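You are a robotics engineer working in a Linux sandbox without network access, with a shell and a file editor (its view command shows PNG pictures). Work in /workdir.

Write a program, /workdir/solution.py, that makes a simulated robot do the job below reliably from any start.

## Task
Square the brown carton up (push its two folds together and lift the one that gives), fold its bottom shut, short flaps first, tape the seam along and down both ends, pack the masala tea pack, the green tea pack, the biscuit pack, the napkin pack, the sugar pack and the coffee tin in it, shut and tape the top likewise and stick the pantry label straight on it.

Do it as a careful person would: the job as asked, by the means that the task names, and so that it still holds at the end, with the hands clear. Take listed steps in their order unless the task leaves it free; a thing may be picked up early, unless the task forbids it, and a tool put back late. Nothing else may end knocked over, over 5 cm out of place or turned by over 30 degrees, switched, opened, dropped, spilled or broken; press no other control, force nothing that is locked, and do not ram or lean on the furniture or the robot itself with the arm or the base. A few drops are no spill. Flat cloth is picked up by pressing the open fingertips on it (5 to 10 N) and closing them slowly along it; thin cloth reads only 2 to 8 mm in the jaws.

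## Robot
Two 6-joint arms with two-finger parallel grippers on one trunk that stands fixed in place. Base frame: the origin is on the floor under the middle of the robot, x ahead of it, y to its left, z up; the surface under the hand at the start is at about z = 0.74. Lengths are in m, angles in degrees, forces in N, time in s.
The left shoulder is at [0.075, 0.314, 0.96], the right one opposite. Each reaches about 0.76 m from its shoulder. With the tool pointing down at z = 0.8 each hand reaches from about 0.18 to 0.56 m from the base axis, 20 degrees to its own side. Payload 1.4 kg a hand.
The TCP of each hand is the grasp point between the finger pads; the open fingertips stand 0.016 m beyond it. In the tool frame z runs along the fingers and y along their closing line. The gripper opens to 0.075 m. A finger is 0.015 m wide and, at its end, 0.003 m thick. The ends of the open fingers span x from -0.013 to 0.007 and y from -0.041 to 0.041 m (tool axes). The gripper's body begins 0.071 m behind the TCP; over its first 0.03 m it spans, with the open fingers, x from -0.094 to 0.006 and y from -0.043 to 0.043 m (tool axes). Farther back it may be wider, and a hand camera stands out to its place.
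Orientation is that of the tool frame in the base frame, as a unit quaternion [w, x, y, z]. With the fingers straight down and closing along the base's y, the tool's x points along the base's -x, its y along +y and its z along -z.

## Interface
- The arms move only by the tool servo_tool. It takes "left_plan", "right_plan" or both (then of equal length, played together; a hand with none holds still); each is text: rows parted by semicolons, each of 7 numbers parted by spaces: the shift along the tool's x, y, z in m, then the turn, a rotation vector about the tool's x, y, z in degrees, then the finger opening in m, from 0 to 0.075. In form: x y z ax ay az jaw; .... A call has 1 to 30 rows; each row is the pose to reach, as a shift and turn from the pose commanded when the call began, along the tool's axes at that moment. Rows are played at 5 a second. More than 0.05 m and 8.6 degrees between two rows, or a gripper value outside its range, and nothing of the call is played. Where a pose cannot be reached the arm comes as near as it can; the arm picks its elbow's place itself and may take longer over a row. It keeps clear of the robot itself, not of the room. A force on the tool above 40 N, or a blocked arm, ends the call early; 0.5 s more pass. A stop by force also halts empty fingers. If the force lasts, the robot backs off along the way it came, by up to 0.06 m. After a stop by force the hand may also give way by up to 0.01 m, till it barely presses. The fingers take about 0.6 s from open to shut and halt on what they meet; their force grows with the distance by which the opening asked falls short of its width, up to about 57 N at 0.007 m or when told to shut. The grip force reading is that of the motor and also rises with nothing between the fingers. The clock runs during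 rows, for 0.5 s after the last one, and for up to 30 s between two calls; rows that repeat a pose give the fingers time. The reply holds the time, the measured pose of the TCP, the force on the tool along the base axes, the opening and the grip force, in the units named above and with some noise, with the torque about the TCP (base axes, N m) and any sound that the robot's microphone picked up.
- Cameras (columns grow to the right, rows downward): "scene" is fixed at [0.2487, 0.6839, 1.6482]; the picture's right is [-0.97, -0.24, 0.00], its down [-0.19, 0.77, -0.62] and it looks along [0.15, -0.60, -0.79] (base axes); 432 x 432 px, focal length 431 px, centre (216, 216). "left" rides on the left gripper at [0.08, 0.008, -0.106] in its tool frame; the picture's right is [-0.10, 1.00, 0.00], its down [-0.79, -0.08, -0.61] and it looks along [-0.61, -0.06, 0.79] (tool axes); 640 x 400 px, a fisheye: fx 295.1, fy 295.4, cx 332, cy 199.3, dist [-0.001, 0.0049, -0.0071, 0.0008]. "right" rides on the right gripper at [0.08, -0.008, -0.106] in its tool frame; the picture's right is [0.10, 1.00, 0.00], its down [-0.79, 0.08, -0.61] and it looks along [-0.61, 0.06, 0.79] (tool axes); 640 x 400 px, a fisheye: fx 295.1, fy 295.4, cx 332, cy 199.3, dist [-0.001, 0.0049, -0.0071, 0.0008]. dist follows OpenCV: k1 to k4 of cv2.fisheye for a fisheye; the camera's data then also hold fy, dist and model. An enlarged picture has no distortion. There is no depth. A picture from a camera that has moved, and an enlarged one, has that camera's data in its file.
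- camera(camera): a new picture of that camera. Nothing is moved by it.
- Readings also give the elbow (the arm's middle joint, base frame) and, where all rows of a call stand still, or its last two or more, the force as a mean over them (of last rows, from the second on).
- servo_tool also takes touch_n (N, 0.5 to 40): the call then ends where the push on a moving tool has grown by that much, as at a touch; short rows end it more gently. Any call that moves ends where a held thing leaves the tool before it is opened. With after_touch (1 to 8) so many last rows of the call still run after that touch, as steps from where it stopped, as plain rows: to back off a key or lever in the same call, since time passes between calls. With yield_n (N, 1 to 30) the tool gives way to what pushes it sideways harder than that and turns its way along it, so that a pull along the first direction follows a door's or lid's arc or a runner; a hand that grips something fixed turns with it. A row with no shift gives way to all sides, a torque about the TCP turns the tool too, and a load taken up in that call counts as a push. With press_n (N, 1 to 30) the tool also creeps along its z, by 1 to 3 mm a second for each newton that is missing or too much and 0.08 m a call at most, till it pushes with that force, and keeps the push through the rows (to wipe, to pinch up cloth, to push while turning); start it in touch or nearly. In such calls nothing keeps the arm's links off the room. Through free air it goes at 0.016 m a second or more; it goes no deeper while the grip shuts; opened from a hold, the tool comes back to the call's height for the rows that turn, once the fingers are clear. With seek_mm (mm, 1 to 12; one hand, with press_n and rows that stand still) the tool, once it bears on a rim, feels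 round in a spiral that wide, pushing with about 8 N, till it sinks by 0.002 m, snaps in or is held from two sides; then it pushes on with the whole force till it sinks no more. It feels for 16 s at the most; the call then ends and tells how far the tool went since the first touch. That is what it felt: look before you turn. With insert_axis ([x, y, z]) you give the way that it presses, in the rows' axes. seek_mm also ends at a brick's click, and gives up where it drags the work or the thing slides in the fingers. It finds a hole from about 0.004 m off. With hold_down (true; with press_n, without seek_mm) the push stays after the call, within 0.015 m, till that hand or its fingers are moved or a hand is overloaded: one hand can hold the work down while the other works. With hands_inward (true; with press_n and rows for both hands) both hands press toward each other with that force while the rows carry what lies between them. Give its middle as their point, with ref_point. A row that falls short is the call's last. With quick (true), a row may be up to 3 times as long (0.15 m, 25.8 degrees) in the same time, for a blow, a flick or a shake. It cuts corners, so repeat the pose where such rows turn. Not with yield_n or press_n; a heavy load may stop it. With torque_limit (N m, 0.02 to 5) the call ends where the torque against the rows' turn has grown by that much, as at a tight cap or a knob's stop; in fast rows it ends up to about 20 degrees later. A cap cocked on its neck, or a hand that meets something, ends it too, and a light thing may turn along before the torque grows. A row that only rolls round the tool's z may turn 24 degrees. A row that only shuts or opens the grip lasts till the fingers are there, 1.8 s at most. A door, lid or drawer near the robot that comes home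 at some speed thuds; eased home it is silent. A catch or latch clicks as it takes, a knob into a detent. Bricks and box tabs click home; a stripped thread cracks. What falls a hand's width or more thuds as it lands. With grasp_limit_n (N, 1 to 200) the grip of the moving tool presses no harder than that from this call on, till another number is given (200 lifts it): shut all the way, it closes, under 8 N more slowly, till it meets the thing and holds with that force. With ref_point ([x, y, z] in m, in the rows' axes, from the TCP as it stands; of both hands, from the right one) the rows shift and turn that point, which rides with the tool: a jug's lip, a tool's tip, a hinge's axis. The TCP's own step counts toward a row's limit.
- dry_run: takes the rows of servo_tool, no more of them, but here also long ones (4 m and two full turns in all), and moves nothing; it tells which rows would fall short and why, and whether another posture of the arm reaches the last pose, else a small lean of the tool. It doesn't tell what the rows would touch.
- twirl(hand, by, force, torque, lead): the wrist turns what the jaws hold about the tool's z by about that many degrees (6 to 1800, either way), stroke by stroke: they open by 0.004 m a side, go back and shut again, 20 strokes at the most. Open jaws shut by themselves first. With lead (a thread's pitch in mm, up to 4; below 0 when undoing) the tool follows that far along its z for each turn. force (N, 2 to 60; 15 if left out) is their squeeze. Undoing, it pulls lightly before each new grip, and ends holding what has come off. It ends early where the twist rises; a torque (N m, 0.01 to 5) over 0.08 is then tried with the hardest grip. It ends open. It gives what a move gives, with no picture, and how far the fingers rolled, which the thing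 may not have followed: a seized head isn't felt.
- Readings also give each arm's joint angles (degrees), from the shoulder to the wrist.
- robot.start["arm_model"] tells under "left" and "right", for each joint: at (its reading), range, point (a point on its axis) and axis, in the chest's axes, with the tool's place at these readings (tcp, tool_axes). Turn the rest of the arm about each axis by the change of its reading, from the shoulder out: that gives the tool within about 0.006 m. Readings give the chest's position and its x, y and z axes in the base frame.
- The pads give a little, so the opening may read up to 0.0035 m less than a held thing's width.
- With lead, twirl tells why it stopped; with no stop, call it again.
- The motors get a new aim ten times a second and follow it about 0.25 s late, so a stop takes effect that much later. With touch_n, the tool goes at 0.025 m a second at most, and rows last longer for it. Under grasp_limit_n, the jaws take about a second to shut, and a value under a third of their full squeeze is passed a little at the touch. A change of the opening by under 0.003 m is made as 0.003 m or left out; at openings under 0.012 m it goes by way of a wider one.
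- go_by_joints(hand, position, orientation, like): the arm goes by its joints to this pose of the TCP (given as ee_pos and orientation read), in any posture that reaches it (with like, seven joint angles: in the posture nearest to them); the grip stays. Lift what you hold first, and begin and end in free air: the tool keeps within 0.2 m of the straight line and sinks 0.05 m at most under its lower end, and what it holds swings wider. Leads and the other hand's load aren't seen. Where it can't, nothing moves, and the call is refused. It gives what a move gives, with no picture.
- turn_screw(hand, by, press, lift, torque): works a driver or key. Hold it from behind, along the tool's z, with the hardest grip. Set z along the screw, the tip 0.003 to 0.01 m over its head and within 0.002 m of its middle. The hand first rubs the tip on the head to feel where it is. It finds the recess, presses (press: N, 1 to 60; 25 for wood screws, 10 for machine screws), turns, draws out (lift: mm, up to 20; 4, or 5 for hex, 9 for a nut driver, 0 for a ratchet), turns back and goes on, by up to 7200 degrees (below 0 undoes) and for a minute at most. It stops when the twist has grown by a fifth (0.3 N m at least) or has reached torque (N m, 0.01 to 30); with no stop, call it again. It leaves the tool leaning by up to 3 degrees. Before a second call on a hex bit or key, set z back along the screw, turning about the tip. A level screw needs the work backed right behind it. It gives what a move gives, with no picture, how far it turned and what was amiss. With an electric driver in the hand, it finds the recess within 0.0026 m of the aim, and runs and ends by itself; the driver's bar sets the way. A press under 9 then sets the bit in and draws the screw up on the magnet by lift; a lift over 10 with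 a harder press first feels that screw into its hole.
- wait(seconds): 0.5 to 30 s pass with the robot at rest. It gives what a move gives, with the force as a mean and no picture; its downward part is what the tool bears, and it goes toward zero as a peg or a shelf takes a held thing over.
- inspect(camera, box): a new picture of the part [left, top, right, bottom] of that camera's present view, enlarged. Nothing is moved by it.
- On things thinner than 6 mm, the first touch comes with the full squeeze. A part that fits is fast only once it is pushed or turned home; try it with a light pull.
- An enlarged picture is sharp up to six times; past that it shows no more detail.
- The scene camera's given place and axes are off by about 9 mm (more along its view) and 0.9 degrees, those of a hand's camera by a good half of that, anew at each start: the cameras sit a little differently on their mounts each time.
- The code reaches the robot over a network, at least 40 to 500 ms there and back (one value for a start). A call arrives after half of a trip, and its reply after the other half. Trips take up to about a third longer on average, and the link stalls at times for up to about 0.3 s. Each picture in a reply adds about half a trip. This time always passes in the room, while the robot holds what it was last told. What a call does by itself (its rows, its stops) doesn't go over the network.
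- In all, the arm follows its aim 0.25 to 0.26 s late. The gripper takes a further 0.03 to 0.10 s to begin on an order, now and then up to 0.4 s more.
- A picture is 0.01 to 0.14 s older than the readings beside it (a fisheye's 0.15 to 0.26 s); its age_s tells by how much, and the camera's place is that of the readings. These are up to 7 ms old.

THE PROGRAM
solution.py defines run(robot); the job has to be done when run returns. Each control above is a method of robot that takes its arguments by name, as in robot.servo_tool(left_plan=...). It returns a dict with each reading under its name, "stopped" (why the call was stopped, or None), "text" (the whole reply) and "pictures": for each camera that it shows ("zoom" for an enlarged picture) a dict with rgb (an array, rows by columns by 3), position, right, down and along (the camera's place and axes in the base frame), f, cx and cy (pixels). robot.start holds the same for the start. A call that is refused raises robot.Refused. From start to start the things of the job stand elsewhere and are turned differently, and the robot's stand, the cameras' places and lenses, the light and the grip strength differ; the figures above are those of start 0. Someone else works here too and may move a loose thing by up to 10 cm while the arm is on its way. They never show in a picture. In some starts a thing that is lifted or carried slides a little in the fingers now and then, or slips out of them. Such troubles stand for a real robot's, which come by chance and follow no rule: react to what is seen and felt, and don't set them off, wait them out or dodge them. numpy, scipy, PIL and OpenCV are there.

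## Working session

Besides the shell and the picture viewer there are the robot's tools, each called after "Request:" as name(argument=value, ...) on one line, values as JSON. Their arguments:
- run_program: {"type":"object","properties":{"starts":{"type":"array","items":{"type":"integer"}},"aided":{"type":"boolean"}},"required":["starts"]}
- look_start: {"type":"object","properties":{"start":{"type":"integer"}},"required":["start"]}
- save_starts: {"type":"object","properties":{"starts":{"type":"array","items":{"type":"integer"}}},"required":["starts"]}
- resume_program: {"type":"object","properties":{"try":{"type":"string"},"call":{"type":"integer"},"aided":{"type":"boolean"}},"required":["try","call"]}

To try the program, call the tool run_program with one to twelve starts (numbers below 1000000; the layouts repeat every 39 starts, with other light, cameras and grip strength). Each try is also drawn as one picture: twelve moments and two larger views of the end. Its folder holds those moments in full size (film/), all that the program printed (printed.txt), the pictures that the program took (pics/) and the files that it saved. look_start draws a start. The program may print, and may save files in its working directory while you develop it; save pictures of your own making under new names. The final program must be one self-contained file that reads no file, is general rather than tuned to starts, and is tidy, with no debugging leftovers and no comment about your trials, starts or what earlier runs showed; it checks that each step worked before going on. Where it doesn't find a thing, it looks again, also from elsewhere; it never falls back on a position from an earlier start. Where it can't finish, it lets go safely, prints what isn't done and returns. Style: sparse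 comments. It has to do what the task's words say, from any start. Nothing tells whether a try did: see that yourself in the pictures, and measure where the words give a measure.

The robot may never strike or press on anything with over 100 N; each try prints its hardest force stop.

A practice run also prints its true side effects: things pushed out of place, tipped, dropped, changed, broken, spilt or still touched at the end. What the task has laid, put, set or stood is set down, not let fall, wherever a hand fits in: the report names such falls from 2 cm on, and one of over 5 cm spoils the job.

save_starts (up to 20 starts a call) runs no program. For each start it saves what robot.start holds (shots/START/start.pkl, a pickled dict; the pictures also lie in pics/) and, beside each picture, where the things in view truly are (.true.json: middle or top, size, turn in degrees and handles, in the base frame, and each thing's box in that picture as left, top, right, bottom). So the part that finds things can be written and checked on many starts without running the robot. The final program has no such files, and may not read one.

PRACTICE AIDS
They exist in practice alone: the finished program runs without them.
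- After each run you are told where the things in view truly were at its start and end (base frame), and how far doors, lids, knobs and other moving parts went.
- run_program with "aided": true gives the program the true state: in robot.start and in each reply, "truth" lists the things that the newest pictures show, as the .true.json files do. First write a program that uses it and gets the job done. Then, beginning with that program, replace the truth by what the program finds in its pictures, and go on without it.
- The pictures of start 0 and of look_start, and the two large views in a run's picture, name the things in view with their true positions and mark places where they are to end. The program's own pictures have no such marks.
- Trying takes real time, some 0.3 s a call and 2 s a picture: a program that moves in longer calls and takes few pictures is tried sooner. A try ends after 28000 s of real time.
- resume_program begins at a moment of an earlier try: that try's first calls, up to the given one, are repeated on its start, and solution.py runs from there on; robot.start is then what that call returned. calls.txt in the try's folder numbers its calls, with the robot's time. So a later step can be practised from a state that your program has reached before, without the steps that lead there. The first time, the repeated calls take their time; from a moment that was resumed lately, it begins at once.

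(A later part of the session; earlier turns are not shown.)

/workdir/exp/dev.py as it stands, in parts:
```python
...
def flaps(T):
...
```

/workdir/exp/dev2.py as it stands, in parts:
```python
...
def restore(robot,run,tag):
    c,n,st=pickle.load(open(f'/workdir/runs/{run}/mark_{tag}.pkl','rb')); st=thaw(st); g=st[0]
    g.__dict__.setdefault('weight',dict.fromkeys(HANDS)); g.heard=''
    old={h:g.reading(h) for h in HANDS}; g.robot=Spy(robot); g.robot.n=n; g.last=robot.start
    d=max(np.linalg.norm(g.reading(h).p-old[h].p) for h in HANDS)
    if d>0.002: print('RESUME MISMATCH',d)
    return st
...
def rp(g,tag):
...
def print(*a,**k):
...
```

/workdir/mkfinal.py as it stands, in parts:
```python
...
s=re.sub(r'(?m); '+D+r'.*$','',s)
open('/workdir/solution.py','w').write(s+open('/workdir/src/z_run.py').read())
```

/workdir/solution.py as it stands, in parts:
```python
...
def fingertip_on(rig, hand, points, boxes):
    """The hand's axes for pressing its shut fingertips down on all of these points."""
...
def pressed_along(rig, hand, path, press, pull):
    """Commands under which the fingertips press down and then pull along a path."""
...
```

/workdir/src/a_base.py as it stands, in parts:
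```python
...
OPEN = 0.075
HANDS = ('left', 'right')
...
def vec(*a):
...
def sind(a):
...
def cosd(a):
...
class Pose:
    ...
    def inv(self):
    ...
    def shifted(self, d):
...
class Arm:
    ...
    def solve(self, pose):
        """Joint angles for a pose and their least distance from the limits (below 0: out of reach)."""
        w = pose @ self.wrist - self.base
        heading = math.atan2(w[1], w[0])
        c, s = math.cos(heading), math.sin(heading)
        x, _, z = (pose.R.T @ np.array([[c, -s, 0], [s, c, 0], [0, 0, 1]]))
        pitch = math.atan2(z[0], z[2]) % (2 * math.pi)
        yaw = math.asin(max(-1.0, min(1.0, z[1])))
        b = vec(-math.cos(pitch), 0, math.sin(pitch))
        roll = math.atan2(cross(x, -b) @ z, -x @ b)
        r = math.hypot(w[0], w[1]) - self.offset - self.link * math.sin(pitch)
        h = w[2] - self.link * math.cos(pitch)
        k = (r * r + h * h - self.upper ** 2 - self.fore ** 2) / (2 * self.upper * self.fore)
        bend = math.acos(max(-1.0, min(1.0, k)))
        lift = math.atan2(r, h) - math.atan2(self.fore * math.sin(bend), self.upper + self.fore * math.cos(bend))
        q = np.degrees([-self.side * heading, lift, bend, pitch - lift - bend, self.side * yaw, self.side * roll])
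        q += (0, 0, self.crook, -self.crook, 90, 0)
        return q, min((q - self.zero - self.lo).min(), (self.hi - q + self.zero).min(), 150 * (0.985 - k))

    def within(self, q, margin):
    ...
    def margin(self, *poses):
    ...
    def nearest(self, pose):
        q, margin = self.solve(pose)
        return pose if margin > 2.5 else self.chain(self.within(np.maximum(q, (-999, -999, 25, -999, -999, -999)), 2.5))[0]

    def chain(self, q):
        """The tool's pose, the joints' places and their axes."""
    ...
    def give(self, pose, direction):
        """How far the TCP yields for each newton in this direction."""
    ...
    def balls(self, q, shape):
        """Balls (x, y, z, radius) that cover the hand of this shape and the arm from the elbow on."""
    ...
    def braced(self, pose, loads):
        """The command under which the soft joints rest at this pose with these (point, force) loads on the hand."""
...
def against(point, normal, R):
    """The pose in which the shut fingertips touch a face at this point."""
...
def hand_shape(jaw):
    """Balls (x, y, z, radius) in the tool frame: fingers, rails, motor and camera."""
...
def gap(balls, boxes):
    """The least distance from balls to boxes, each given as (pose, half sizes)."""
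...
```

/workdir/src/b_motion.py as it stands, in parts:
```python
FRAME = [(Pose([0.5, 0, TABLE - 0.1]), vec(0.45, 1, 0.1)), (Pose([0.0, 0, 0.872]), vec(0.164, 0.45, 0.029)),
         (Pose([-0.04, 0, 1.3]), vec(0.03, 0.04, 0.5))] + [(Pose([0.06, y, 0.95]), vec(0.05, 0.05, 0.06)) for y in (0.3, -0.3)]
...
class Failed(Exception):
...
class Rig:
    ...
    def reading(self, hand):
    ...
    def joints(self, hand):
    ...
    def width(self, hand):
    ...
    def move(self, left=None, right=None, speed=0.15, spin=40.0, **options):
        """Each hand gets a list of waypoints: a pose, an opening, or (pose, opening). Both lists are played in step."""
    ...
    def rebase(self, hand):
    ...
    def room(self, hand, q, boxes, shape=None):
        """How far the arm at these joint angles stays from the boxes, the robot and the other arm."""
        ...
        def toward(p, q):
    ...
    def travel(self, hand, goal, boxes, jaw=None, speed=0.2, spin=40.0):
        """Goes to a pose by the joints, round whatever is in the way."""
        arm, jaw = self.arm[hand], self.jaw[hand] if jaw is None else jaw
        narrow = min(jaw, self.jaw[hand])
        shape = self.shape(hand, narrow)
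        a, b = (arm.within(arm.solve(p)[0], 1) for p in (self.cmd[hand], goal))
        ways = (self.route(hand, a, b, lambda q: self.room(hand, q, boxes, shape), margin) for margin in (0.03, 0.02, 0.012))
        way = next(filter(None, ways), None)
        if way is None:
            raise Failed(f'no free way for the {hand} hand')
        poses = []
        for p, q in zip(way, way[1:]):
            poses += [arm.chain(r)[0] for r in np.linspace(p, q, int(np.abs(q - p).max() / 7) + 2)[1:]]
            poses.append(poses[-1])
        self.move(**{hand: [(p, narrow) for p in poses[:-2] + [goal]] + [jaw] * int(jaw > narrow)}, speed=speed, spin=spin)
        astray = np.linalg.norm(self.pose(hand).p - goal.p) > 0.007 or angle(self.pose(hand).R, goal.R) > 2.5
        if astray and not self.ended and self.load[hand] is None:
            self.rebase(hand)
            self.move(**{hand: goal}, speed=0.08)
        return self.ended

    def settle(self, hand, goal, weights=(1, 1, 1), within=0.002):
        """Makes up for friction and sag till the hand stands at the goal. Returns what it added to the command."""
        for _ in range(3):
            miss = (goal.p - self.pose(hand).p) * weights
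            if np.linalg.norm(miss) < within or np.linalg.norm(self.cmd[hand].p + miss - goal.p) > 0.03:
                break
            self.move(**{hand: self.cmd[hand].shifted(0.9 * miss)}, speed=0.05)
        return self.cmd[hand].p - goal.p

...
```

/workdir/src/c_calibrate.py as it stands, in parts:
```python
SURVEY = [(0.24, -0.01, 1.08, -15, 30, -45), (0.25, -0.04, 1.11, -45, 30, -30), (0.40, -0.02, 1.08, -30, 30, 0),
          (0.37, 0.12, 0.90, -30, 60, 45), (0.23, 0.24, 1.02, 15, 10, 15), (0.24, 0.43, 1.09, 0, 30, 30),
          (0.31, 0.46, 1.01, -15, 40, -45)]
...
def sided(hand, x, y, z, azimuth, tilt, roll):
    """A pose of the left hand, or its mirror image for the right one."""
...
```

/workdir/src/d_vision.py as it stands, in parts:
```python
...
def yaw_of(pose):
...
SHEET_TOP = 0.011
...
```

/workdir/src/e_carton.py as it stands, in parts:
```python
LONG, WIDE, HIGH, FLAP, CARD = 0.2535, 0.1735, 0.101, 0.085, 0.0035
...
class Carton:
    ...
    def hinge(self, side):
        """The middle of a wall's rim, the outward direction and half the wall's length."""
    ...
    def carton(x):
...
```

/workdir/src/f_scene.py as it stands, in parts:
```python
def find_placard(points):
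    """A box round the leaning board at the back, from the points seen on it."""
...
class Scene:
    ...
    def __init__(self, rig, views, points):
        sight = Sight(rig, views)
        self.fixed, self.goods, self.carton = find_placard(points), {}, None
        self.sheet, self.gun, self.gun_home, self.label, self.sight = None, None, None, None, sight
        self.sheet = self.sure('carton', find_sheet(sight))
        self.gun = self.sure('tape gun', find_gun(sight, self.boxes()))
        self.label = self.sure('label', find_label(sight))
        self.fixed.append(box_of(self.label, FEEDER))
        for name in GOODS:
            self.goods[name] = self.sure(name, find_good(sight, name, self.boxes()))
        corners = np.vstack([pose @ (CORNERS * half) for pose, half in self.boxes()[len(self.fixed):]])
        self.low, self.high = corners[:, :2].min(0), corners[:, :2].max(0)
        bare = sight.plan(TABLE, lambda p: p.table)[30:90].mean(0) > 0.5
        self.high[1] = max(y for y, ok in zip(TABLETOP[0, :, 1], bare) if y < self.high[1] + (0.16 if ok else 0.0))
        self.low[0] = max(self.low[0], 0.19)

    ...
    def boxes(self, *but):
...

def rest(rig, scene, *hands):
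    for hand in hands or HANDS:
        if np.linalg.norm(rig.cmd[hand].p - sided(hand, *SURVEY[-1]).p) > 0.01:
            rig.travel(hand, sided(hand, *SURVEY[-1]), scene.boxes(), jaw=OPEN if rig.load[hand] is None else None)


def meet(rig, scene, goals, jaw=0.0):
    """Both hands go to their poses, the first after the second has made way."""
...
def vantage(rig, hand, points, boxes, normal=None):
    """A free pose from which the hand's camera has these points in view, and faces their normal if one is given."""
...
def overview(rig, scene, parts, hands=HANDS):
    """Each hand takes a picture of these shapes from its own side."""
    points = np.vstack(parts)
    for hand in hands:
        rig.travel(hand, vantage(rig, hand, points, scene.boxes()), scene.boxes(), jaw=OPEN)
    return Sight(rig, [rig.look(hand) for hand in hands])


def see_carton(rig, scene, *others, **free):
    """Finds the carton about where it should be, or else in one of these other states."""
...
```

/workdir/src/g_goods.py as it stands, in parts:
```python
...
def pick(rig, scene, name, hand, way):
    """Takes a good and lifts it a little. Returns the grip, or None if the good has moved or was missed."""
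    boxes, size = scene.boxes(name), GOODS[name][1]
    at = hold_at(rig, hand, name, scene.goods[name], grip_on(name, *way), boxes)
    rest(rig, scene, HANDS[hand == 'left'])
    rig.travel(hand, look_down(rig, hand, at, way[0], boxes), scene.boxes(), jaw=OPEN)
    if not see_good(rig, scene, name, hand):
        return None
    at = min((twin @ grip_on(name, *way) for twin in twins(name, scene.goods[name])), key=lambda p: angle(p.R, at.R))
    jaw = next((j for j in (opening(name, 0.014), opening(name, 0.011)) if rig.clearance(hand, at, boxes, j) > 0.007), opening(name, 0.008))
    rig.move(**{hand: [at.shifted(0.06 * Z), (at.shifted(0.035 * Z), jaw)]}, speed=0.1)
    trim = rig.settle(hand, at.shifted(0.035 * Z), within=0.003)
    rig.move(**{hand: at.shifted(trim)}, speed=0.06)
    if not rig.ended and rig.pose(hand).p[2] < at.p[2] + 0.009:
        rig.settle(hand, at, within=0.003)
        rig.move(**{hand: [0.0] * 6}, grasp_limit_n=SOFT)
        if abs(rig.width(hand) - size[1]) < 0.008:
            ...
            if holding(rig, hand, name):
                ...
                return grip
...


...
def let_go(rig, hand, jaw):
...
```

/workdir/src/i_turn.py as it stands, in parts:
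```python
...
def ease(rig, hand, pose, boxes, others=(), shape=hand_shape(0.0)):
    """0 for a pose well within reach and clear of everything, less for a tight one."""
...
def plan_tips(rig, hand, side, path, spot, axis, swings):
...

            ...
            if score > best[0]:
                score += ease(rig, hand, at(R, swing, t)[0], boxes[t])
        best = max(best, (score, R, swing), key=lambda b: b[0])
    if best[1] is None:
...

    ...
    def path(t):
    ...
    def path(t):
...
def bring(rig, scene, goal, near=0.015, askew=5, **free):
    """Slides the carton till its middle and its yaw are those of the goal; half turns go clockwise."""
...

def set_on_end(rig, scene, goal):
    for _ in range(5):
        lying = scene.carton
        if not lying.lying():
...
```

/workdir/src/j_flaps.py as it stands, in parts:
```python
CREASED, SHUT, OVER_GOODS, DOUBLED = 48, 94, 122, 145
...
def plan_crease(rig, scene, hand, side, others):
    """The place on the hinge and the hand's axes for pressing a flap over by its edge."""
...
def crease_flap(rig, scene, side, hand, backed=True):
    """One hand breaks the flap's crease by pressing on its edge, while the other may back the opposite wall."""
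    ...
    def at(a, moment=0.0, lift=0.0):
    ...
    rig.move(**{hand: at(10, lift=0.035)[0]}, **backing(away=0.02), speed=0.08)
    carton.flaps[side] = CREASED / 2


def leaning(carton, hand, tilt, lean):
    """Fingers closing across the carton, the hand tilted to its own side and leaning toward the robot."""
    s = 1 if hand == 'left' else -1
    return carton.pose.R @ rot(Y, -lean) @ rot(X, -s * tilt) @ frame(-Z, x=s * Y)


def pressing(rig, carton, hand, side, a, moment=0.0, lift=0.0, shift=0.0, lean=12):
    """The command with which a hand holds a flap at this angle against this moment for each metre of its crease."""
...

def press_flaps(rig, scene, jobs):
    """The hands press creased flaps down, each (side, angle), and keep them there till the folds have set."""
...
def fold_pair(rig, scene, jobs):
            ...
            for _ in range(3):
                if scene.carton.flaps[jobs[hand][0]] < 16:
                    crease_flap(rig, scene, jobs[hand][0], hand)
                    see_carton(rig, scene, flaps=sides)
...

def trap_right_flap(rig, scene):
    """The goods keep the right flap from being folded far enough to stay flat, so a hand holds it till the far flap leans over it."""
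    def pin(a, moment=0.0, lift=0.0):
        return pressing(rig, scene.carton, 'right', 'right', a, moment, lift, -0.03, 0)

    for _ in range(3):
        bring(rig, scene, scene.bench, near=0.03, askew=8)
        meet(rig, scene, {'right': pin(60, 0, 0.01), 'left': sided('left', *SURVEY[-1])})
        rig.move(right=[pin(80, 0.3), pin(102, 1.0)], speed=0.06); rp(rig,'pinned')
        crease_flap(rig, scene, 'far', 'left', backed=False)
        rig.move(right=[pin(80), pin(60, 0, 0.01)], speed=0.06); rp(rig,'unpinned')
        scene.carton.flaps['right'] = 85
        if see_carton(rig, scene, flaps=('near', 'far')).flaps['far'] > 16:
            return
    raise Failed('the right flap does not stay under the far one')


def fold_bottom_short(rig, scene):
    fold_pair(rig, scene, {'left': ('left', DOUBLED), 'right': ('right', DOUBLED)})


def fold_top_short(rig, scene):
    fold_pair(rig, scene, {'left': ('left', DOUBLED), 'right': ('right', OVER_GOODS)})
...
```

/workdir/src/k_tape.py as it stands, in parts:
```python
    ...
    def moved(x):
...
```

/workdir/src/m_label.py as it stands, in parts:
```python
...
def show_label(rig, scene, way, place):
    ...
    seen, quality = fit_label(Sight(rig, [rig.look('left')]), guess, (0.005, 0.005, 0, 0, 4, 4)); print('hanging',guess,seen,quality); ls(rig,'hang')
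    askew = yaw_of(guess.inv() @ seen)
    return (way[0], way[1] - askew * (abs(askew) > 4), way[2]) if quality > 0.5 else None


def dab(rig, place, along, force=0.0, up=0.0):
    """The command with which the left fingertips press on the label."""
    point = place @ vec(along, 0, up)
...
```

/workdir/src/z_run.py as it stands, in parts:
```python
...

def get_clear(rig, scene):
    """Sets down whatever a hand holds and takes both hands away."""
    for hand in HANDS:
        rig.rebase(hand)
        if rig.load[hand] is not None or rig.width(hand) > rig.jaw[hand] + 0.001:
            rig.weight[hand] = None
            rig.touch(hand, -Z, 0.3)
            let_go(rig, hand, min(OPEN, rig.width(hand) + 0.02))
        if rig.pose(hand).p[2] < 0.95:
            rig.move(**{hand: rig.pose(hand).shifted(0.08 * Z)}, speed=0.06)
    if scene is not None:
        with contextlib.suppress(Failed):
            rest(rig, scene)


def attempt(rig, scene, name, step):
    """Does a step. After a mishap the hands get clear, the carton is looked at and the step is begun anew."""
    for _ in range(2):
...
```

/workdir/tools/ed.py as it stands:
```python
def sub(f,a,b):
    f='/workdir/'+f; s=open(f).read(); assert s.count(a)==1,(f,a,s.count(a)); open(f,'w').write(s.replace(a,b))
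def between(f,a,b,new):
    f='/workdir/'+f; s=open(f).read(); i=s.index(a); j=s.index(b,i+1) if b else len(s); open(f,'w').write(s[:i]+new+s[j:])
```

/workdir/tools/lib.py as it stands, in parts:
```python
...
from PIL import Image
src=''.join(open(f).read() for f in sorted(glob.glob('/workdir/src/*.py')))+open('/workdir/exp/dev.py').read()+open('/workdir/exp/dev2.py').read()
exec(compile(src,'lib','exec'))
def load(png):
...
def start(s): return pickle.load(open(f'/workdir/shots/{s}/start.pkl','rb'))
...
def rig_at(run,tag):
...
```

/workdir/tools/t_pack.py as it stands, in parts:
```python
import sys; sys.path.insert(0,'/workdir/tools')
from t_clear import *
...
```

```bash
cd /workdir && for s in 47 50 55; do echo == $s; awk '/tshort call/{f=1} f{print} /\[top call/{f=0}' runs/104_start$s/log.txt | sed -E 's/M \[[^]]*\] rv \[[^]]*\] th [0-9]+//; s/w0.0 //g' | cut -c1-150 | tail -n +4; done
```

```text
== 47
  near 2.2 0.020 l F[-5, -2, 10] r F[2, -1, -1]  bb=90 bt=14 ft=24 lb=90 lt=82 rt=86 
  near 3.2 0.015 l F[-7, -3, 9] r F[3, 1, -2]  bb=90 bt=14 ft=27 lb=90 lt=83 rt=86 
  near 4.2 -0.018 l F[-4, -3, 5] r F[9, 2, -1]  bb=90 bt=16 ft=54 lb=90 lt=87 rt=88 
t1993 c814 see_carton q0.94 at [0.359, -0.013, 0.792] yaw -4.5 err [-1, 6, 1] 0.7 skew 0.0/-1.1 [27, 19, 87, 85] bt=16 ft=26 lb=90 lt=85 rt=87 
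  press 54 [(1.7, -2), (1.7, 0)] l F[-4, 1, 5] r F[6, -2, 6]  bt=48 ft=54 lt=88 rt=88 
  press 66 [(1.7, -1), (1.7, 0)] l F[-7, 2, 4] r F[2, -2, 7]  bt=62 ft=66 lt=88 rt=89 
  press 78 [(1.7, -2), (1.7, 2)] l F[-4, 0, 5] r F[1, -1, 6]  bt=73 ft=80 lt=89 rt=89 
  held {'left': ('near', 94), 'right': ('far', 94)} lag [2, 2] l F[-3, 3, 13] r F[0, -2, 9]  bt=90 ft=90 lt=90 rt=90 
  rest l F[3, -1, 0] r F[0, 0, -2]  bt=53 ft=53 lt=88 rt=88 
t2046 c827 see_carton q0.92 at [0.358, -0.015, 0.792] yaw -5.2 err [-2, 3, 1] 0.7 skew 0.0/-0.5 [58, 54, 87, 85] bt=53 fb=90 ft=53 lt=88 rb=90 rt=88 
[top call 828 t=2048 real 1888]
== 50
  near 2.2 0.022 l F[-7, 4, 11] r F[-6, -2, 0]  bb=90 bt=15 fb=90 ft=28 lb=90 lt=83 rt=86 
  near 3.2 -0.010 l F[-2, 0, 5] r F[2, 0, -1]  bb=90 bt=15 fb=90 ft=52 lb=90 lt=87 rt=88 
t2109 c783 see_carton q0.93 at [0.375, -0.032, 0.792] yaw 3.4 err [6, 1, 1] 0.2 skew 0.0/-0.7 [27, 19, 87, 85] bb=90 bt=15 fb=90 ft=24 lb=90 lt=83 rt=
  press 54 [(1.7, -1), (1.7, 2)] l F[-5, 0, 6] r F[6, -2, 7]  bb=90 bt=42 fb=90 ft=52 lb=90 lt=87 rt=88 
  press 66 [(1.7, -2), (1.7, 7)] l F[-3, -2, 7] r F[4, -1, 7]  bb=90 bt=50 fb=90 ft=66 lb=90 lt=88 rt=88 
  press 66 [(1.7, -2), (2.2, -1)] l F[-4, -1, 6] r F[6, 1, 5]  bb=90 bt=58 fb=90 ft=66 lb=90 lt=88 rt=88 
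  press 78 [(1.7, -2), (2.2, -1)] l F[-2, 0, 6] r F[4, 0, 7]  bb=90 bt=74 fb=90 ft=79 lb=90 lt=89 rt=89 
  held {'left': ('near', 94), 'right': ('far', 94)} lag [2, 3] l F[-2, 3, 12] w0.0002 r F[1, 0, 6]  bb=90 bt=89 fb=90 ft=90 lb=90 lt=90 rt=90 
  rest l F[-2, 3, -3] w0.0002 r F[-3, 0, -3]  bb=90 bt=52 fb=90 ft=53 lb=90 lt=88 rt=88 
t2168 c797 see_carton q0.91 at [0.372, -0.034, 0.792] yaw 0.8 err [3, 1, 1] 0.6 skew 0.0/-0.4 [61, 53, 87, 85] bt=52 fb=90 ft=53 lb=90 lt=88 rt=88 
[top call 798 t=2172 real 1904]
== 55
  near 2.2 0.032 l F[-11, -2, 10] r F[0, -1, 0]  bt=14 ft=14 lb=90 lt=79 rb=90 rt=91 
  near 3.2 0.028 l F[-8, -2, 14] r F[3, -1, 0]  bt=12 ft=16 lb=90 lt=80 rb=90 rt=91 
  near 4.2 0.022 l F[-10, -1, 15] r F[8, 0, 0]  bt=10 ft=20 lb=90 lt=80 rb=90 rt=91 
  near 5.2 0.018 l F[-10, -2, 17] r F[8, -2, 1]  bt=10 ft=22 lb=90 lt=81 rb=90 rt=91 
t2200 c886 see_carton q0.93 at [0.368, -0.032, 0.792] yaw -0.1 err [-9, -2, 1] 0.9 skew 0.0/-0.9 [8, 13, 87, 85] bt=10 fb=90 ft=9 lb=90 lt=81 rt=90 
fold near -8 [0.2815, -0.0319, 0.843] x[-0.97, -0.22, 0.13] z[0.0, -0.5, -0.87] 42
stop -19 [0.4643, -0.0407, 0.8345] x[-0.97, -0.22, -0.13] z[0.0, 0.5, -0.87]
  near 2.2 0.013 l F[-9, 5, 9] r F[-1, -1, 0]  bt=8 ft=35 lb=90 lt=83 rb=90 rt=90 
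  near 3.2 -0.007 l F[-4, -1, 6] r F[-3, -3, 0]  bt=13 fb=90 ft=49 lb=90 lt=86 rt=90 
t2235 c900 see_carton q0.94 at [0.375, -0.032, 0.792] yaw -0.3 err [-9, 0, 1] 0.2 skew 0.0/-1.5 [22, 16, 87, 85] bt=13 fb=90 ft=23 lb=90 lt=86 rt=90 
  press 54 [(1.7, -1), (1.7, 4)] l F[-5, -1, 6] r F[5, 0, 6]  bt=42 ft=56 lt=88 rb=90 rt=90 
  press 66 [(1.7, -3), (1.7, 10)] l F[-7, 1, 4] r F[3, -1, 7]  bt=46 ft=70 lt=88 rb=90 rt=90 
  press 66 [(1.7, -3), (2.2, 3)] l F[-5, 0, 6] r F[5, 1, 8]  bt=54 ft=70 lt=88 rb=90 rt=90 
  press 78 [(1.7, -5), (2.2, 0)] l F[-3, 0, 7] r F[3, 0, 7]  bt=73 ft=84 lt=89 rb=90 rt=90 
  held {'left': ('near', 94), 'right': ('far', 94)} lag [2, 2] l F[-2, 2, 12] r F[0, -2, 8]  bt=90 ft=90 lt=90 rb=90 rt=90 
  rest l F[1, 0, -2] r F[-3, 0, -2]  bt=53 ft=53 lt=88 rb=90 rt=90 
t2288 c914 see_carton q0.95 at [0.376, -0.028, 0.792] yaw -0.9 err [-8, 4, 1] 0.1 skew 0.0/-1.0 [55, 55, 87, 85] bt=53 fb=90 ft=53 lb=90 lt=88 rt=90 
[top call 915 t=2291 real 1999]
```

```bash
cd /workdir && cat > /tmp/e.py <<'EOF'
import sys; sys.path.insert(0,'/workdir/tools')
from ed import *
sub('src/a_base.py',"bend = math.acos(max(-1.0, min(1.0, k)))","bend = math.acos(max(-1.0, min(0.975, k)))")
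sub('src/a_base.py',"self.chain(self.within(np.maximum(q, (-999, -999, 25, -999, -999, -999)), 2.5))[0]","self.chain(self.within(q, 2.5))[0]")
sub('src/b_motion.py',"for margin in (0.03, 0.02, 0.012))","for margin in (0.03, 0.02, 0.012, 0.004))")
sub('src/f_scene.py',"""def rest(rig, scene, *hands):
    for hand in hands or HANDS:
""","""def cramped_first(rig, scene, hands):
    return sorted(hands, key=lambda hand: min(rig.arm[hand].margin(rig.cmd[hand]), 20) + 1000 * min(rig.room(hand, rig.joints(hand), scene.boxes()), 0.03))


def rest(rig, scene, *hands):
    for hand in cramped_first(rig, scene, hands or HANDS):
""")
sub('src/f_scene.py',"""    for hand in hands:
        rig.travel(hand, vantage(""","""    for hand in cramped_first(rig, scene, hands):
        rig.travel(hand, vantage(""")
sub('src/f_scene.py',"self.fixed, self.goods, self.carton = find_placard(points), {}, None","self.fixed, self.goods, self.carton, self.creased = find_placard(points), {}, None, []")
sub('src/i_turn.py',"""def set_on_end(rig, scene, goal):
""","""def set_on_end(rig, scene, goal):
    scene.creased = []
""")
sub('src/i_turn.py',"""                score += ease(rig, hand, at(R, swing, t)[0], boxes[t])
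""","""                score += ease(rig, hand, at(R, swing, t)[0], boxes[t]) + min(rig.arm[hand].margin(at(R, swing, t, 0.03)[0]) - 3, 0)
""")
sub('src/g_goods.py',"""    jaw = next((j for j in""","""    if rig.arm[hand].margin(at, at.shifted(0.06 * Z)) < 3:
        return None
    jaw = next((j for j in""")
sub('src/j_flaps.py',"""    carton.flaps[side] = CREASED / 2
""","""    carton.flaps[side] = CREASED / 2
    scene.creased += [side] * int(behind < 0.006)


def creased(scene, side):
    \"\"\"Goes by the flap's lean and by how often it was felt to give.\"\"\"
    return scene.carton.flaps[side] + 10 * scene.creased.count(side) > 16
""")
between('src/j_flaps.py',"def pressing(","def press_flaps(",'''def pressing(rig, carton, hand, side, a, moment=0.0, lift=0.0, pin=False):
    """The command with which a hand holds a flap at this angle against this moment for each metre of its crease.
    To pin a short flap it keeps low and near the crease, out of the way of the long ones."""
    middle, out, half = carton.hinge(side)
    short = side in ('left', 'right')
    lever, tilt, lean = (0.036, 60, 0) if pin else (0.064, 30 if short else 42, 12)
    middle = middle + carton.pose.R[:, 1] * (0 if short else 0.045 if hand == 'left' else -0.045)
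    up, face = cosd(a) * Z - sind(a) * out, sind(a) * Z + cosd(a) * out
    touch = middle + lever * up + CARD / 2 * face + lift * Z
    pose = against(touch, face, leaning(carton, hand, tilt, lean))
    return rig.arm[hand].braced(pose, [(touch, 2 * half * moment / lever * face)])


''')
sub('src/j_flaps.py',"""            for _ in range(3):
                if scene.carton.flaps[jobs[hand][0]] < 16:
""","""            for _ in range(3):
                if not creased(scene, jobs[hand][0]):
""")
sub('src/j_flaps.py',"""            if scene.carton.flaps[jobs[hand][0]] < 16:
                raise""","""            if not creased(scene, jobs[hand][0]):
                raise""")
between('src/j_flaps.py',"def trap_right_flap(","def fold_bottom_short(",'''def trap_right_flap(rig, scene):
    """The goods keep the right flap from being folded far enough to stay flat, so a hand holds it till the long flaps lean over it."""
    def pin(a, moment=0.0, lift=0.0):
        return pressing(rig, scene.carton, 'right', 'right', a, moment, lift, pin=True)

    for _ in range(3):
        bring(rig, scene, scene.bench, near=0.02, askew=6)
        meet(rig, scene, {'right': pin(60, 0, 0.02), 'left': sided('left', *SURVEY[-1])})
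        rig.settle('right', pin(60, 0, 0.02), within=0.003)
        rig.move(right=[pin(80, 0.3), pin(102, 1.0)], speed=0.06); rp(rig,'pinned')
        scene.carton.flaps['right'] = 85
        for side in ('far', 'near'):
            if not creased(scene, side):
                crease_flap(rig, scene, side, 'left', backed=False)
        rig.move(right=[pin(80), pin(60, 0, 0.02)], speed=0.06); rp(rig,'unpinned')
        see_carton(rig, scene, flaps=('near', 'far'))
        if creased(scene, 'far') and creased(scene, 'near'):
            return
    raise Failed('the right flap does not stay under the long ones')


''')
between('src/m_label.py',"    askew = yaw_of(guess.inv() @ seen)","def dab(",'''    askew = yaw_of(guess.inv() @ seen)
    held = quality > 0.6 or rig.width('right') > 0.00015
    return (way[0], way[1] - askew * (abs(askew) > 4 and quality > 0.45), way[2]) if held else None


''')
between('src/z_run.py',"def get_clear(","def attempt(",'''def get_clear(rig, scene):
    """Sets down whatever a hand holds and takes both hands away."""
    for hand in HANDS:
        rig.rebase(hand)
        if rig.load[hand] is not None or rig.width(hand) > rig.jaw[hand] + 0.001:
            rig.weight[hand] = None
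            rig.touch(hand, -Z, 0.3)
            let_go(rig, hand, min(OPEN, rig.width(hand) + 0.02))
            rig.move(**{hand: rig.pose(hand).shifted(0.08 * Z)}, speed=0.06)
    for hand in cramped_first(rig, scene, HANDS) if scene else ():
        try:
            rest(rig, scene, hand)
        except Failed:
            rig.move(**{hand: rig.pose(hand).shifted(0.08 * Z)}, speed=0.06)


''')
sub('exp/dev2.py',"    old={h:g.reading(h) for h in HANDS}; g.robot","    st[1].__dict__.setdefault('creased',[])\n    old={h:g.reading(h) for h in HANDS}; g.robot")
EOF
python3 /tmp/e.py && cat > /tmp/t.py <<'EOF'
import sys; sys.path.insert(0,'/workdir/tools')
from lib import *
g,S=rig_at('104_start40','tshort'); S.creased=[]
print(g.arm['right'].crook, S.bench)
C0=S.carton
for x,yaw in ((.34,0),(.36,5),(.39,-5),(.41,0)):
    C=C0.moved(0,0,yaw-C0.yaw()); C=C.moved(x-C.middle()[0],-.03-C.middle()[1],0); C.flaps.update(near=0,far=0,right=85); S.carton=C
    P=pressing(g,C,'right','right',102,0,0,True); q,m=g.arm['right'].solve(P); g.balls['right']=g.arm['right'].balls(q,hand_shape(0.))
    gaps=[]
    for a in (0,20,35,48):
        C.flaps.update(near=a,far=a); gaps.append(round(1000*gap(g.balls['right'],[b for k,b in enumerate(C.boxes()) if k in(1,3)])))
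    C.flaps.update(near=0,far=0)
    print(x,q.round(),round(m),gaps,'others',round(gap(g.balls['right'][18:],S.boxes('carton')+FRAME),3))
    for side in ('far','near'):
        sc,h,R=plan_crease(g,S,'left',side,[g.balls['right']]); print('  ',side,round(sc),Pose(h,R),round(plan_crease(g,S,'left',side,[])[0]))
        C.flaps[side]=24
EOF
python3 /tmp/t.py; sed -n '/^def slide_sheet/,/^def fold_open/p' src/h_square.py; grep -n -B6 -A3 "would meet" runs/104_start55/log.txt | cut -c1-250
```

```text
13.761476874642696 [0.4216, -0.03, 0.74] x[1.0, 0.0, 0.0] z[0.0, 0.0, 1.0]
0.34 [  9.  13. 134.  18.  31. -73.] 28 [38, 16, 11, 10] others 0.076
   far -19 [0.4268, 0.0, 0.843] x[0.68, 0.71, 0.17] z[0.33, -0.09, -0.94] -11
   near -9 [0.2532, -0.03, 0.843] x[-0.71, -0.61, 0.35] z[0.0, -0.5, -0.87] -9
0.36 [  8.  22. 120.  33.  30. -84.] 27 [38, 16, 11, 10] others 0.076
   far -18 [0.4438, 0.0074, 0.843] x[0.69, 0.71, 0.09] z[0.3, -0.17, -0.94] -12
   near -9 [0.2736, -0.0376, 0.843] x[-1.0, -0.0, -0.0] z[0.0, -0.5, -0.87] -9
0.39 [  8.  18. 128.  12.  33. -65.] 29 [38, 16, 11, 10] others 0.076
   far -19 [0.4764, -0.0376, 0.843] x[-0.75, -0.63, 0.2] z[0.38, -0.66, -0.64] -12
   near -9 [0.3036, -0.0224, 0.843] x[-0.97, -0.22, 0.13] z[0.0, -0.5, -0.87] -9
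0.41 [  7.  26. 115.  27.  31. -76.] 28 [38, 16, 11, 10] others 0.076
   far -20 [0.4968, 0.0, 0.843] x[0.68, 0.71, 0.17] z[0.33, -0.09, -0.94] -13
   near -9 [0.3232, -0.03, 0.843] x[-0.71, -0.61, 0.35] z[0.0, -0.5, -0.87] -9
def slide_sheet(rig, scene, goal):
    """Both hands press their fingertips on the flat carton and slide it."""
    for _ in range(4):
        start = see_sheet(rig, scene)
        if np.linalg.norm(start.p - goal.p) < 0.014 and angle(start.R, goal.R) < 4:
            return
        paths = {}
        for hand, y in (('left', 0.07), ('right', -0.2)):
            spot = vec(np.clip(0.38 - (start.p[0] + goal.p[0]) / 2, -0.09, 0.09), y, SHEET_TOP)
            points = [start.toward(goal, t) @ spot for t in np.linspace(0, 1, 6)]
            R = fingertip_on(rig, hand, points, scene.boxes('carton'))
            if R is None:
                raise Failed('the flat carton is out of reach')
            above = against(points[0] + 0.014 * Z, Z, R)
            rig.travel(hand, above.shifted(0.02 * Z), scene.boxes(), jaw=0.0)
            rig.move(**{hand: above}, speed=0.08)
            rig.touch(hand, -Z, 0.04)
            paths[hand] = [rig.pose(hand).shifted(p - points[0]) for p in points]
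        rig.move(**{h: pressed_along(rig, h, paths[h], 5, 1.8) for h in HANDS}, speed=0.06)
        rig.move(**{h: [rig.pose(h), rig.pose(h).shifted(0.05 * Z)] for h in HANDS}, speed=0.08)
        scene.sheet = goal
    raise Failed('the flat carton could not be brought into place')


def lying_on(sheet, skew):
    return Carton(sheet @ Pose(vec(-HIGH / 2, 0, (WIDE + CARD) / 2), LYING)).skewed(skew)


def fold_open(rig, scene, sheet, start, height, hold):
1-label [-14, 1] 1.1 | gun [-9, 2] -0.5 | sheet [-9, -3] 0.4 | mas [-13, 0] 0.2 | gre [-20, -56] -4.3 | bis [-17, -1] 1.1 | cof [-13, 0] -0.0 | sug [-15, 0] -0.3 | nap [-13, -5] 0.3
2-[stock call 97 t=201 real 636]
3-label [-14, 1] 1.1 | gun [-9, 2] -0.5 | sheet [-9, -3] 0.4 | mas [-13, 0] 0.2 | gre [-12, 2] -0.3 | bis [-17, -1] 1.1 | cof [-13, 0] -0.0 | sug [-15, 0] -0.3 | nap [-13, -5] 0.3
4-t230 c113 undisturbed False 
5-t241 c117 see_sheet [0.428, -0.113] 23 err [-13, -9] 0.2 
6:STOP c119 ['attempt', 'make_room', 'slide_sheet'] left hand out of reach, : row 1 (row 1: the arm would meet the other arm; short by 0.01 m and 0.0 degrees) [[47, 43, 85, 31, 90, 0]]
7:STOP c120 ['make_room', 'slide_sheet', 'touch'] left hand out of reach, : row 1 (row 1: the arm would meet the other arm; short by 0.004 m and 0.0 degrees) [[47, 44, 85, 31, 90, 0]]
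8-t270 c134 see_sheet [0.436, -0.078] -16 err [-10, 3] 0.3 
9-t303 c154 see_sheet [0.366, -0.065] -1 err [-11, -4] 0.5 
10-t310 c157 see_good nap True err [-15, 5] -2.7 
```

```bash
cd /workdir && cat > /tmp/e.py <<'EOF'
import sys; sys.path.insert(0,'/workdir/tools')
from ed import *
between('src/h_square.py',"        paths = {}\n","        rig.move(**{h: pressed_along(",'''        paths, above = {}, {}
        for hand, y in (('left', 0.07), ('right', -0.2)):
            spot = vec(np.clip(0.38 - (start.p[0] + goal.p[0]) / 2, -0.09, 0.09), y, SHEET_TOP)
            paths[hand] = [start.toward(goal, t) @ spot for t in np.linspace(0, 1, 6)]
            R = fingertip_on(rig, hand, paths[hand], scene.boxes('carton'))
            if R is None:
                raise Failed('the flat carton is out of reach')
            above[hand] = against(paths[hand][0] + 0.014 * Z, Z, R)
        meet(rig, scene, {h: above[h].shifted(0.02 * Z) for h in HANDS})
        rig.move(**above, speed=0.08)
        for hand, points in paths.items():
            rig.touch(hand, -Z, 0.04)
            paths[hand] = [rig.pose(hand).shifted(p - points[0]) for p in points]
''')
EOF
python3 /tmp/e.py; grep -E "shown|^grip|  cut|  down|grasp_gun|STOP|Trying|taped" runs/104_start45/log.txt | cut -c1-200; echo; tail -24 runs/104_start45/gun.txt | cut -c1-120; for s in 41 47 50 55 40 56; do echo == $s;  grep -E "shown|  cut|  down" runs/104_start$s/log.txt | cut -c1-32 | tr '\n' ' '; done
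```

```text
  down r F[3, 1, 3] w0.0031 M [0.361, -0.036, 0.878] rv [5, 90, -7] th 88  
t803 c374 grasp_gun True w 0.0218 gun [0.481, -0.333, 0.769] 31 err [13, 16] 0.7 
t824 c385 grasp_gun True w 0.0218 gun [0.469, -0.338, 0.769] 46 err [4, 15] 2.5 
  shown a22 tcp[-80, -38, -19] true[-11, -221, 17] C[367, -40, 927] F [2, -2, -2]  
grip [-0.0838, -0.0277, -0.0124] x[0.94, 0.03, 0.35] z[0.35, -0.01, -0.94] 0.87 true [-0.0795, -0.0384, -0.0189] x[0.93, 0.01, 0.37] z[0.37, 0.0, -0.93]
  cut a21 tcp[-84, -35, -8] true[13, 157, 80] C[367, -39, 927] F [1, 6, 2] snap 
  down a21 tcp[-69, -23, -8] true[163, -307, -158] C[367, -39, 927] F [-1, 0, 4]  
taped 1.0 1.0
t1066 c477 grasp_gun True w 0.0218 gun [0.473, -0.337, 0.769] 45 err [4, 14] 2.5 
  shown a22 tcp[-78, -38, -16] true[-8, -221, 20] C[364, -39, 927] F [-2, 2, -8]  
grip [-0.0831, -0.0268, -0.0123] x[0.93, 0.01, 0.37] z[0.37, -0.01, -0.93] 0.85 true [-0.0785, -0.0379, -0.0163] x[0.93, 0.01, 0.37] z[0.37, 0.01, -0.93]
  cut a21 tcp[-83, -36, -6] true[8, 160, 79] C[365, -39, 927] F [1, 1, -4] snap 
  down a21 tcp[-69, -22, -8] true[204, -287, -157] C[365, -39, 927] F [-2, 0, 5]  
taped 1.0 1.0
  down l F[-2, 2, -1] w0.0031 M [0.344, -0.01, 0.8] rv [-125, 3, -127] th 89 bb=90 rb=90 
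t2047 c881 grasp_gun True w 0.0218 gun [0.472, -0.337, 0.769] 46 err [3, 14] 2.5 
  shown a22 tcp[-82, -37, -17] true[-7, -221, 18] C[359, -33, 843] F [1, -1, -1]  
grip [-0.0864, -0.0263, -0.0079] x[0.93, 0.02, 0.36] z[0.36, -0.02, -0.93] 0.88 true [-0.0818, -0.0374, -0.017] x[0.93, 0.02, 0.38] z[0.38, 0.01, -0.93]
  down a-2 tcp[-159, -23, -3] true[249, -250, 9] C[359, -32, 843] F [-4, 0, 6]  
Trying again to tape the top from one end: the tape gun was held up.
t2184 c932 grasp_gun False w 0.0746 gun [0.53, -0.265, 0.769] 44 err [21, 24] -3.6 
t2207 c943 grasp_gun False w 0.0746 gun [0.532, -0.266, 0.769] 44 err [22, 23] -3.9 
t2230 c954 grasp_gun False w 0.0746 gun [0.525, -0.272, 0.769] 44 err [15, 17] -4.2 
t2253 c965 grasp_gun False w 0.0746 gun [0.523, -0.277, 0.769] 43 err [13, 12] -5.2 
t2276 c976 grasp_gun False w 0.0746 gun [0.539, -0.266, 0.769] 42 err [30, 24] -6.2 
t2298 c987 grasp_gun False w 0.0746 gun [0.543, -0.268, 0.769] 41 err [34, 21] -7.2 
Trying again to tape the top from one end: the tape gun could not be turned.
t2336 c1003 grasp_gun False w 0.0746 gun [0.528, -0.265, 0.769] 45 err [19, 24] -3.1 
t2359 c1014 grasp_gun False w 0.0746 gun [0.529, -0.265, 0.769] 45 err [20, 24] -3.3 
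t2382 c1025 grasp_gun False w 0.0746 gun [0.523, -0.27, 0.769] 45 err [13, 19] -3.2 
t2404 c1036 grasp_gun False w 0.0746 gun [0.536, -0.266, 0.769] 43 err [26, 24] -5.1 
t2427 c1047 grasp_gun False w 0.0746 gun [0.529, -0.268, 0.769] 44 err [19, 21] -4.3 

  [2, 192, -8] a21 tcp[-83, -38, -5] true[10, 192, -11] C[367, -39, 927] F [0, -2, -5]  
  [5, 195, -18] a22 tcp[-83, -37, -5] true[15, 196, -21] C[367, -39, 927] F [1, 4, 0]  
  [0, -171, -58] a22 tcp[-78, -37, -15] true[-5, -168, -59] C[365, -39, 927] F [0, -1, -5]  
  [2, -155, -55] a22 tcp[-78, -37, -15] true[-1, -151, -57] C[365, -39, 927] F [1, -2, -3]  
  [3, -145, -56] a22 tcp[-78, -38, -14] true[0, -142, -58] C[365, -39, 927] F [2, -3, -4]  
  [1, -141, -54] a22 tcp[-77, -39, -14] true[-2, -141, -58] C[365, -39, 927] F [3, -9, -3]  
  [-7, -141, -42] a22 tcp[-78, -39, -14] true[-9, -142, -48] C[365, -39, 927] F [-1, -7, -7] rip 
  [-3, -141, -22] a22 tcp[-78, -39, -14] true[-5, -141, -26] C[365, -39, 927] F [0, -5, -4] rip 
  [-1, -141, -15] a22 tcp[-79, -39, -14] true[-3, -142, -20] C[365, -39, 927] F [1, -6, -6]  
  [-1, -141, -9] a21 tcp[-79, -39, -14] true[-5, -142, -14] C[365, -39, 927] F [-1, -5, -7] rip 
  [0, -140, 0] a22 tcp[-78, -40, -14] true[-2, -142, -5] C[365, -39, 927] F [-2, -6, -7]  
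  [-23, -94, 30] a22 tcp[-78, -36, -14] true[-24, -90, 27] C[365, -39, 927] F [-2, 0, -6]  
  [4, -97, 14] a22 tcp[-80, -37, -12] true[4, -92, 14] C[365, -39, 927] F [0, -1, 6] rip 
  [8, -87, 14] a21 tcp[-81, -38, -11] true[6, -83, 14] C[365, -39, 927] F [-1, -2, 2] rip 
  [5, -49, 14] a22 tcp[-81, -38, -9] true[6, -45, 14] C[365, -39, 927] F [0, -3, 1] rip 
  [1, -4, 15] a21 tcp[-82, -37, -8] true[3, 2, 14] C[365, -39, 927] F [0, -2, 2] rip 
  [0, 32, 14] a21 tcp[-82, -37, -7] true[3, 38, 14] C[365, -39, 927] F [0, -2, 3] rip 
  [1, 66, 14] a21 tcp[-82, -37, -5] true[4, 71, 14] C[365, -39, 927] F [-1, -2, 2] rip 
  [1, 98, 14] a22 tcp[-82, -37, -5] true[7, 102, 14] C[365, -39, 927] F [-1, -5, 0] rip 
  [4, 184, 7] a22 tcp[-82, -37, -4] true[10, 186, 5] C[365, -39, 927] F [0, 0, -3]  
  [2, 197, -6] a21 tcp[-82, -38, -3] true[8, 199, -8] C[365, -39, 927] F [-1, -3, -6]  
  [2, 197, -22] a21 tcp[-82, -37, -3] true[9, 200, -24] C[365, -39, 927] F [-1, -2, -5]  
  [40, -183, -16] a5 tcp[-168, -38, -8] true[-24, -142, -89] C[359, -32, 843] F [0, -5, 6]  
  [56, -176, -7] a-1 tcp[-167, -39, -8] true[-24, -142, -89] C[359, -32, 843] F [-1, -7, 12]  
== 41
  down l F[4, -3, 6] w0.003 M [0   shown a21 tcp[-87, -29, -12] t   cut a22 tcp[-89, -23, -13] tru   down a21 tcp[-86, -27, -8] tru   shown a21 tcp[-84, -29, -11] t   cut a21 tcp[-85, -23, -12] tru   down a21 tcp[-82, -27, -7] tru   down l F[2, -3, 0] w0.003 M [0   shown a20 tcp[-84, -29, -11] t   cut a21 tcp[-85, -24, -14] tru   down a21 tcp[-86, -27, -7] tru   shown a24 tcp[-87, -29, -8] tr   cut a24 tcp[-88, -25, -9] true == 47
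  down l F[3, -4, 3] w0.0029 M [   shown a22 tcp[-85, -32, -12] t   cut a22 tcp[-89, -27, -8] true   down a22 tcp[-81, -26, -9] tru   shown a22 tcp[-81, -31, -10] t   cut a22 tcp[-84, -27, -7] true   down a22 tcp[-76, -25, -8] tru   down l F[-2, 1, 0] w0.0029 M [   shown a22 tcp[-82, -31, -10] t   cut a22 tcp[-84, -28, -6] true   down a22 tcp[-78, -26, -7] tru   shown a23 tcp[-80, -32, -8] tr   cut a23 tcp[-83, -28, -4] true   down a23 tcp[-76, -26, -5] tru == 50
  down r F[6, 2, 4] w0.0031 M [0   shown a22 tcp[-84, -29, -14] t   cut a22 tcp[-87, -24, -14] tru   down a21 tcp[-80, -29, -8] tru   shown a22 tcp[-80, -30, -13] t   cut a21 tcp[-82, -24, -13] tru   down a21 tcp[-75, -30, -7] tru   down l F[-2, 1, 0] w0.0031 M [   shown a21 tcp[-83, -29, -15] t   cut a21 tcp[-85, -25, -14] tru   down a21 tcp[-80, -30, -9] tru   shown a22 tcp[-80, -29, -13] t   cut a21 tcp[-81, -24, -13] tru   down a21 tcp[-75, -29, -8] tru == 55
  down r F[4, 1, 4] w0.0031 M [0   shown a21 tcp[-84, -32, -1] tr   cut a21 tcp[-86, -26, 0] true[   down a21 tcp[-92, -23, -9] tru   shown a21 tcp[-79, -31, 1] tru   cut a21 tcp[-81, -24, 1] true[   down a21 tcp[-86, -21, -7] tru   down l F[3, -2, 0] w0.0031 M [   shown a22 tcp[-75, -30, 3] tru   cut a22 tcp[-78, -25, 3] true[   down a22 tcp[-81, -21, -6] tru   shown a22 tcp[-74, -30, 2] tru   cut a22 tcp[-77, -26, 3] true[   down a21 tcp[-80, -21, -6] tru == 40
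  down r F[5, 2, 1] w0.003 M [0.   shown a23 tcp[-67, -30, 0] tru   cut a23 tcp[-70, -24, -3] true   down a22 tcp[-73, -22, -6] tru   shown a22 tcp[-70, -29, -1] tr   cut a22 tcp[-72, -23, -4] true   down a22 tcp[-75, -22, -7] tru   down l F[-1, 2, 0] w0.003 M [0 == 56
  down r F[5, 2, 5] w0.003 M [0.   shown a21 tcp[-77, -32, -7] tr   cut a21 tcp[-79, -28, -2] true   down a21 tcp[-75, -24, -7] tru   shown a22 tcp[-77, -32, -7] tr   cut a21 tcp[-80, -27, -2] true   down a21 tcp[-75, -24, -8] tru   down l F[7, -6, 1] w0.003 M [0 
```

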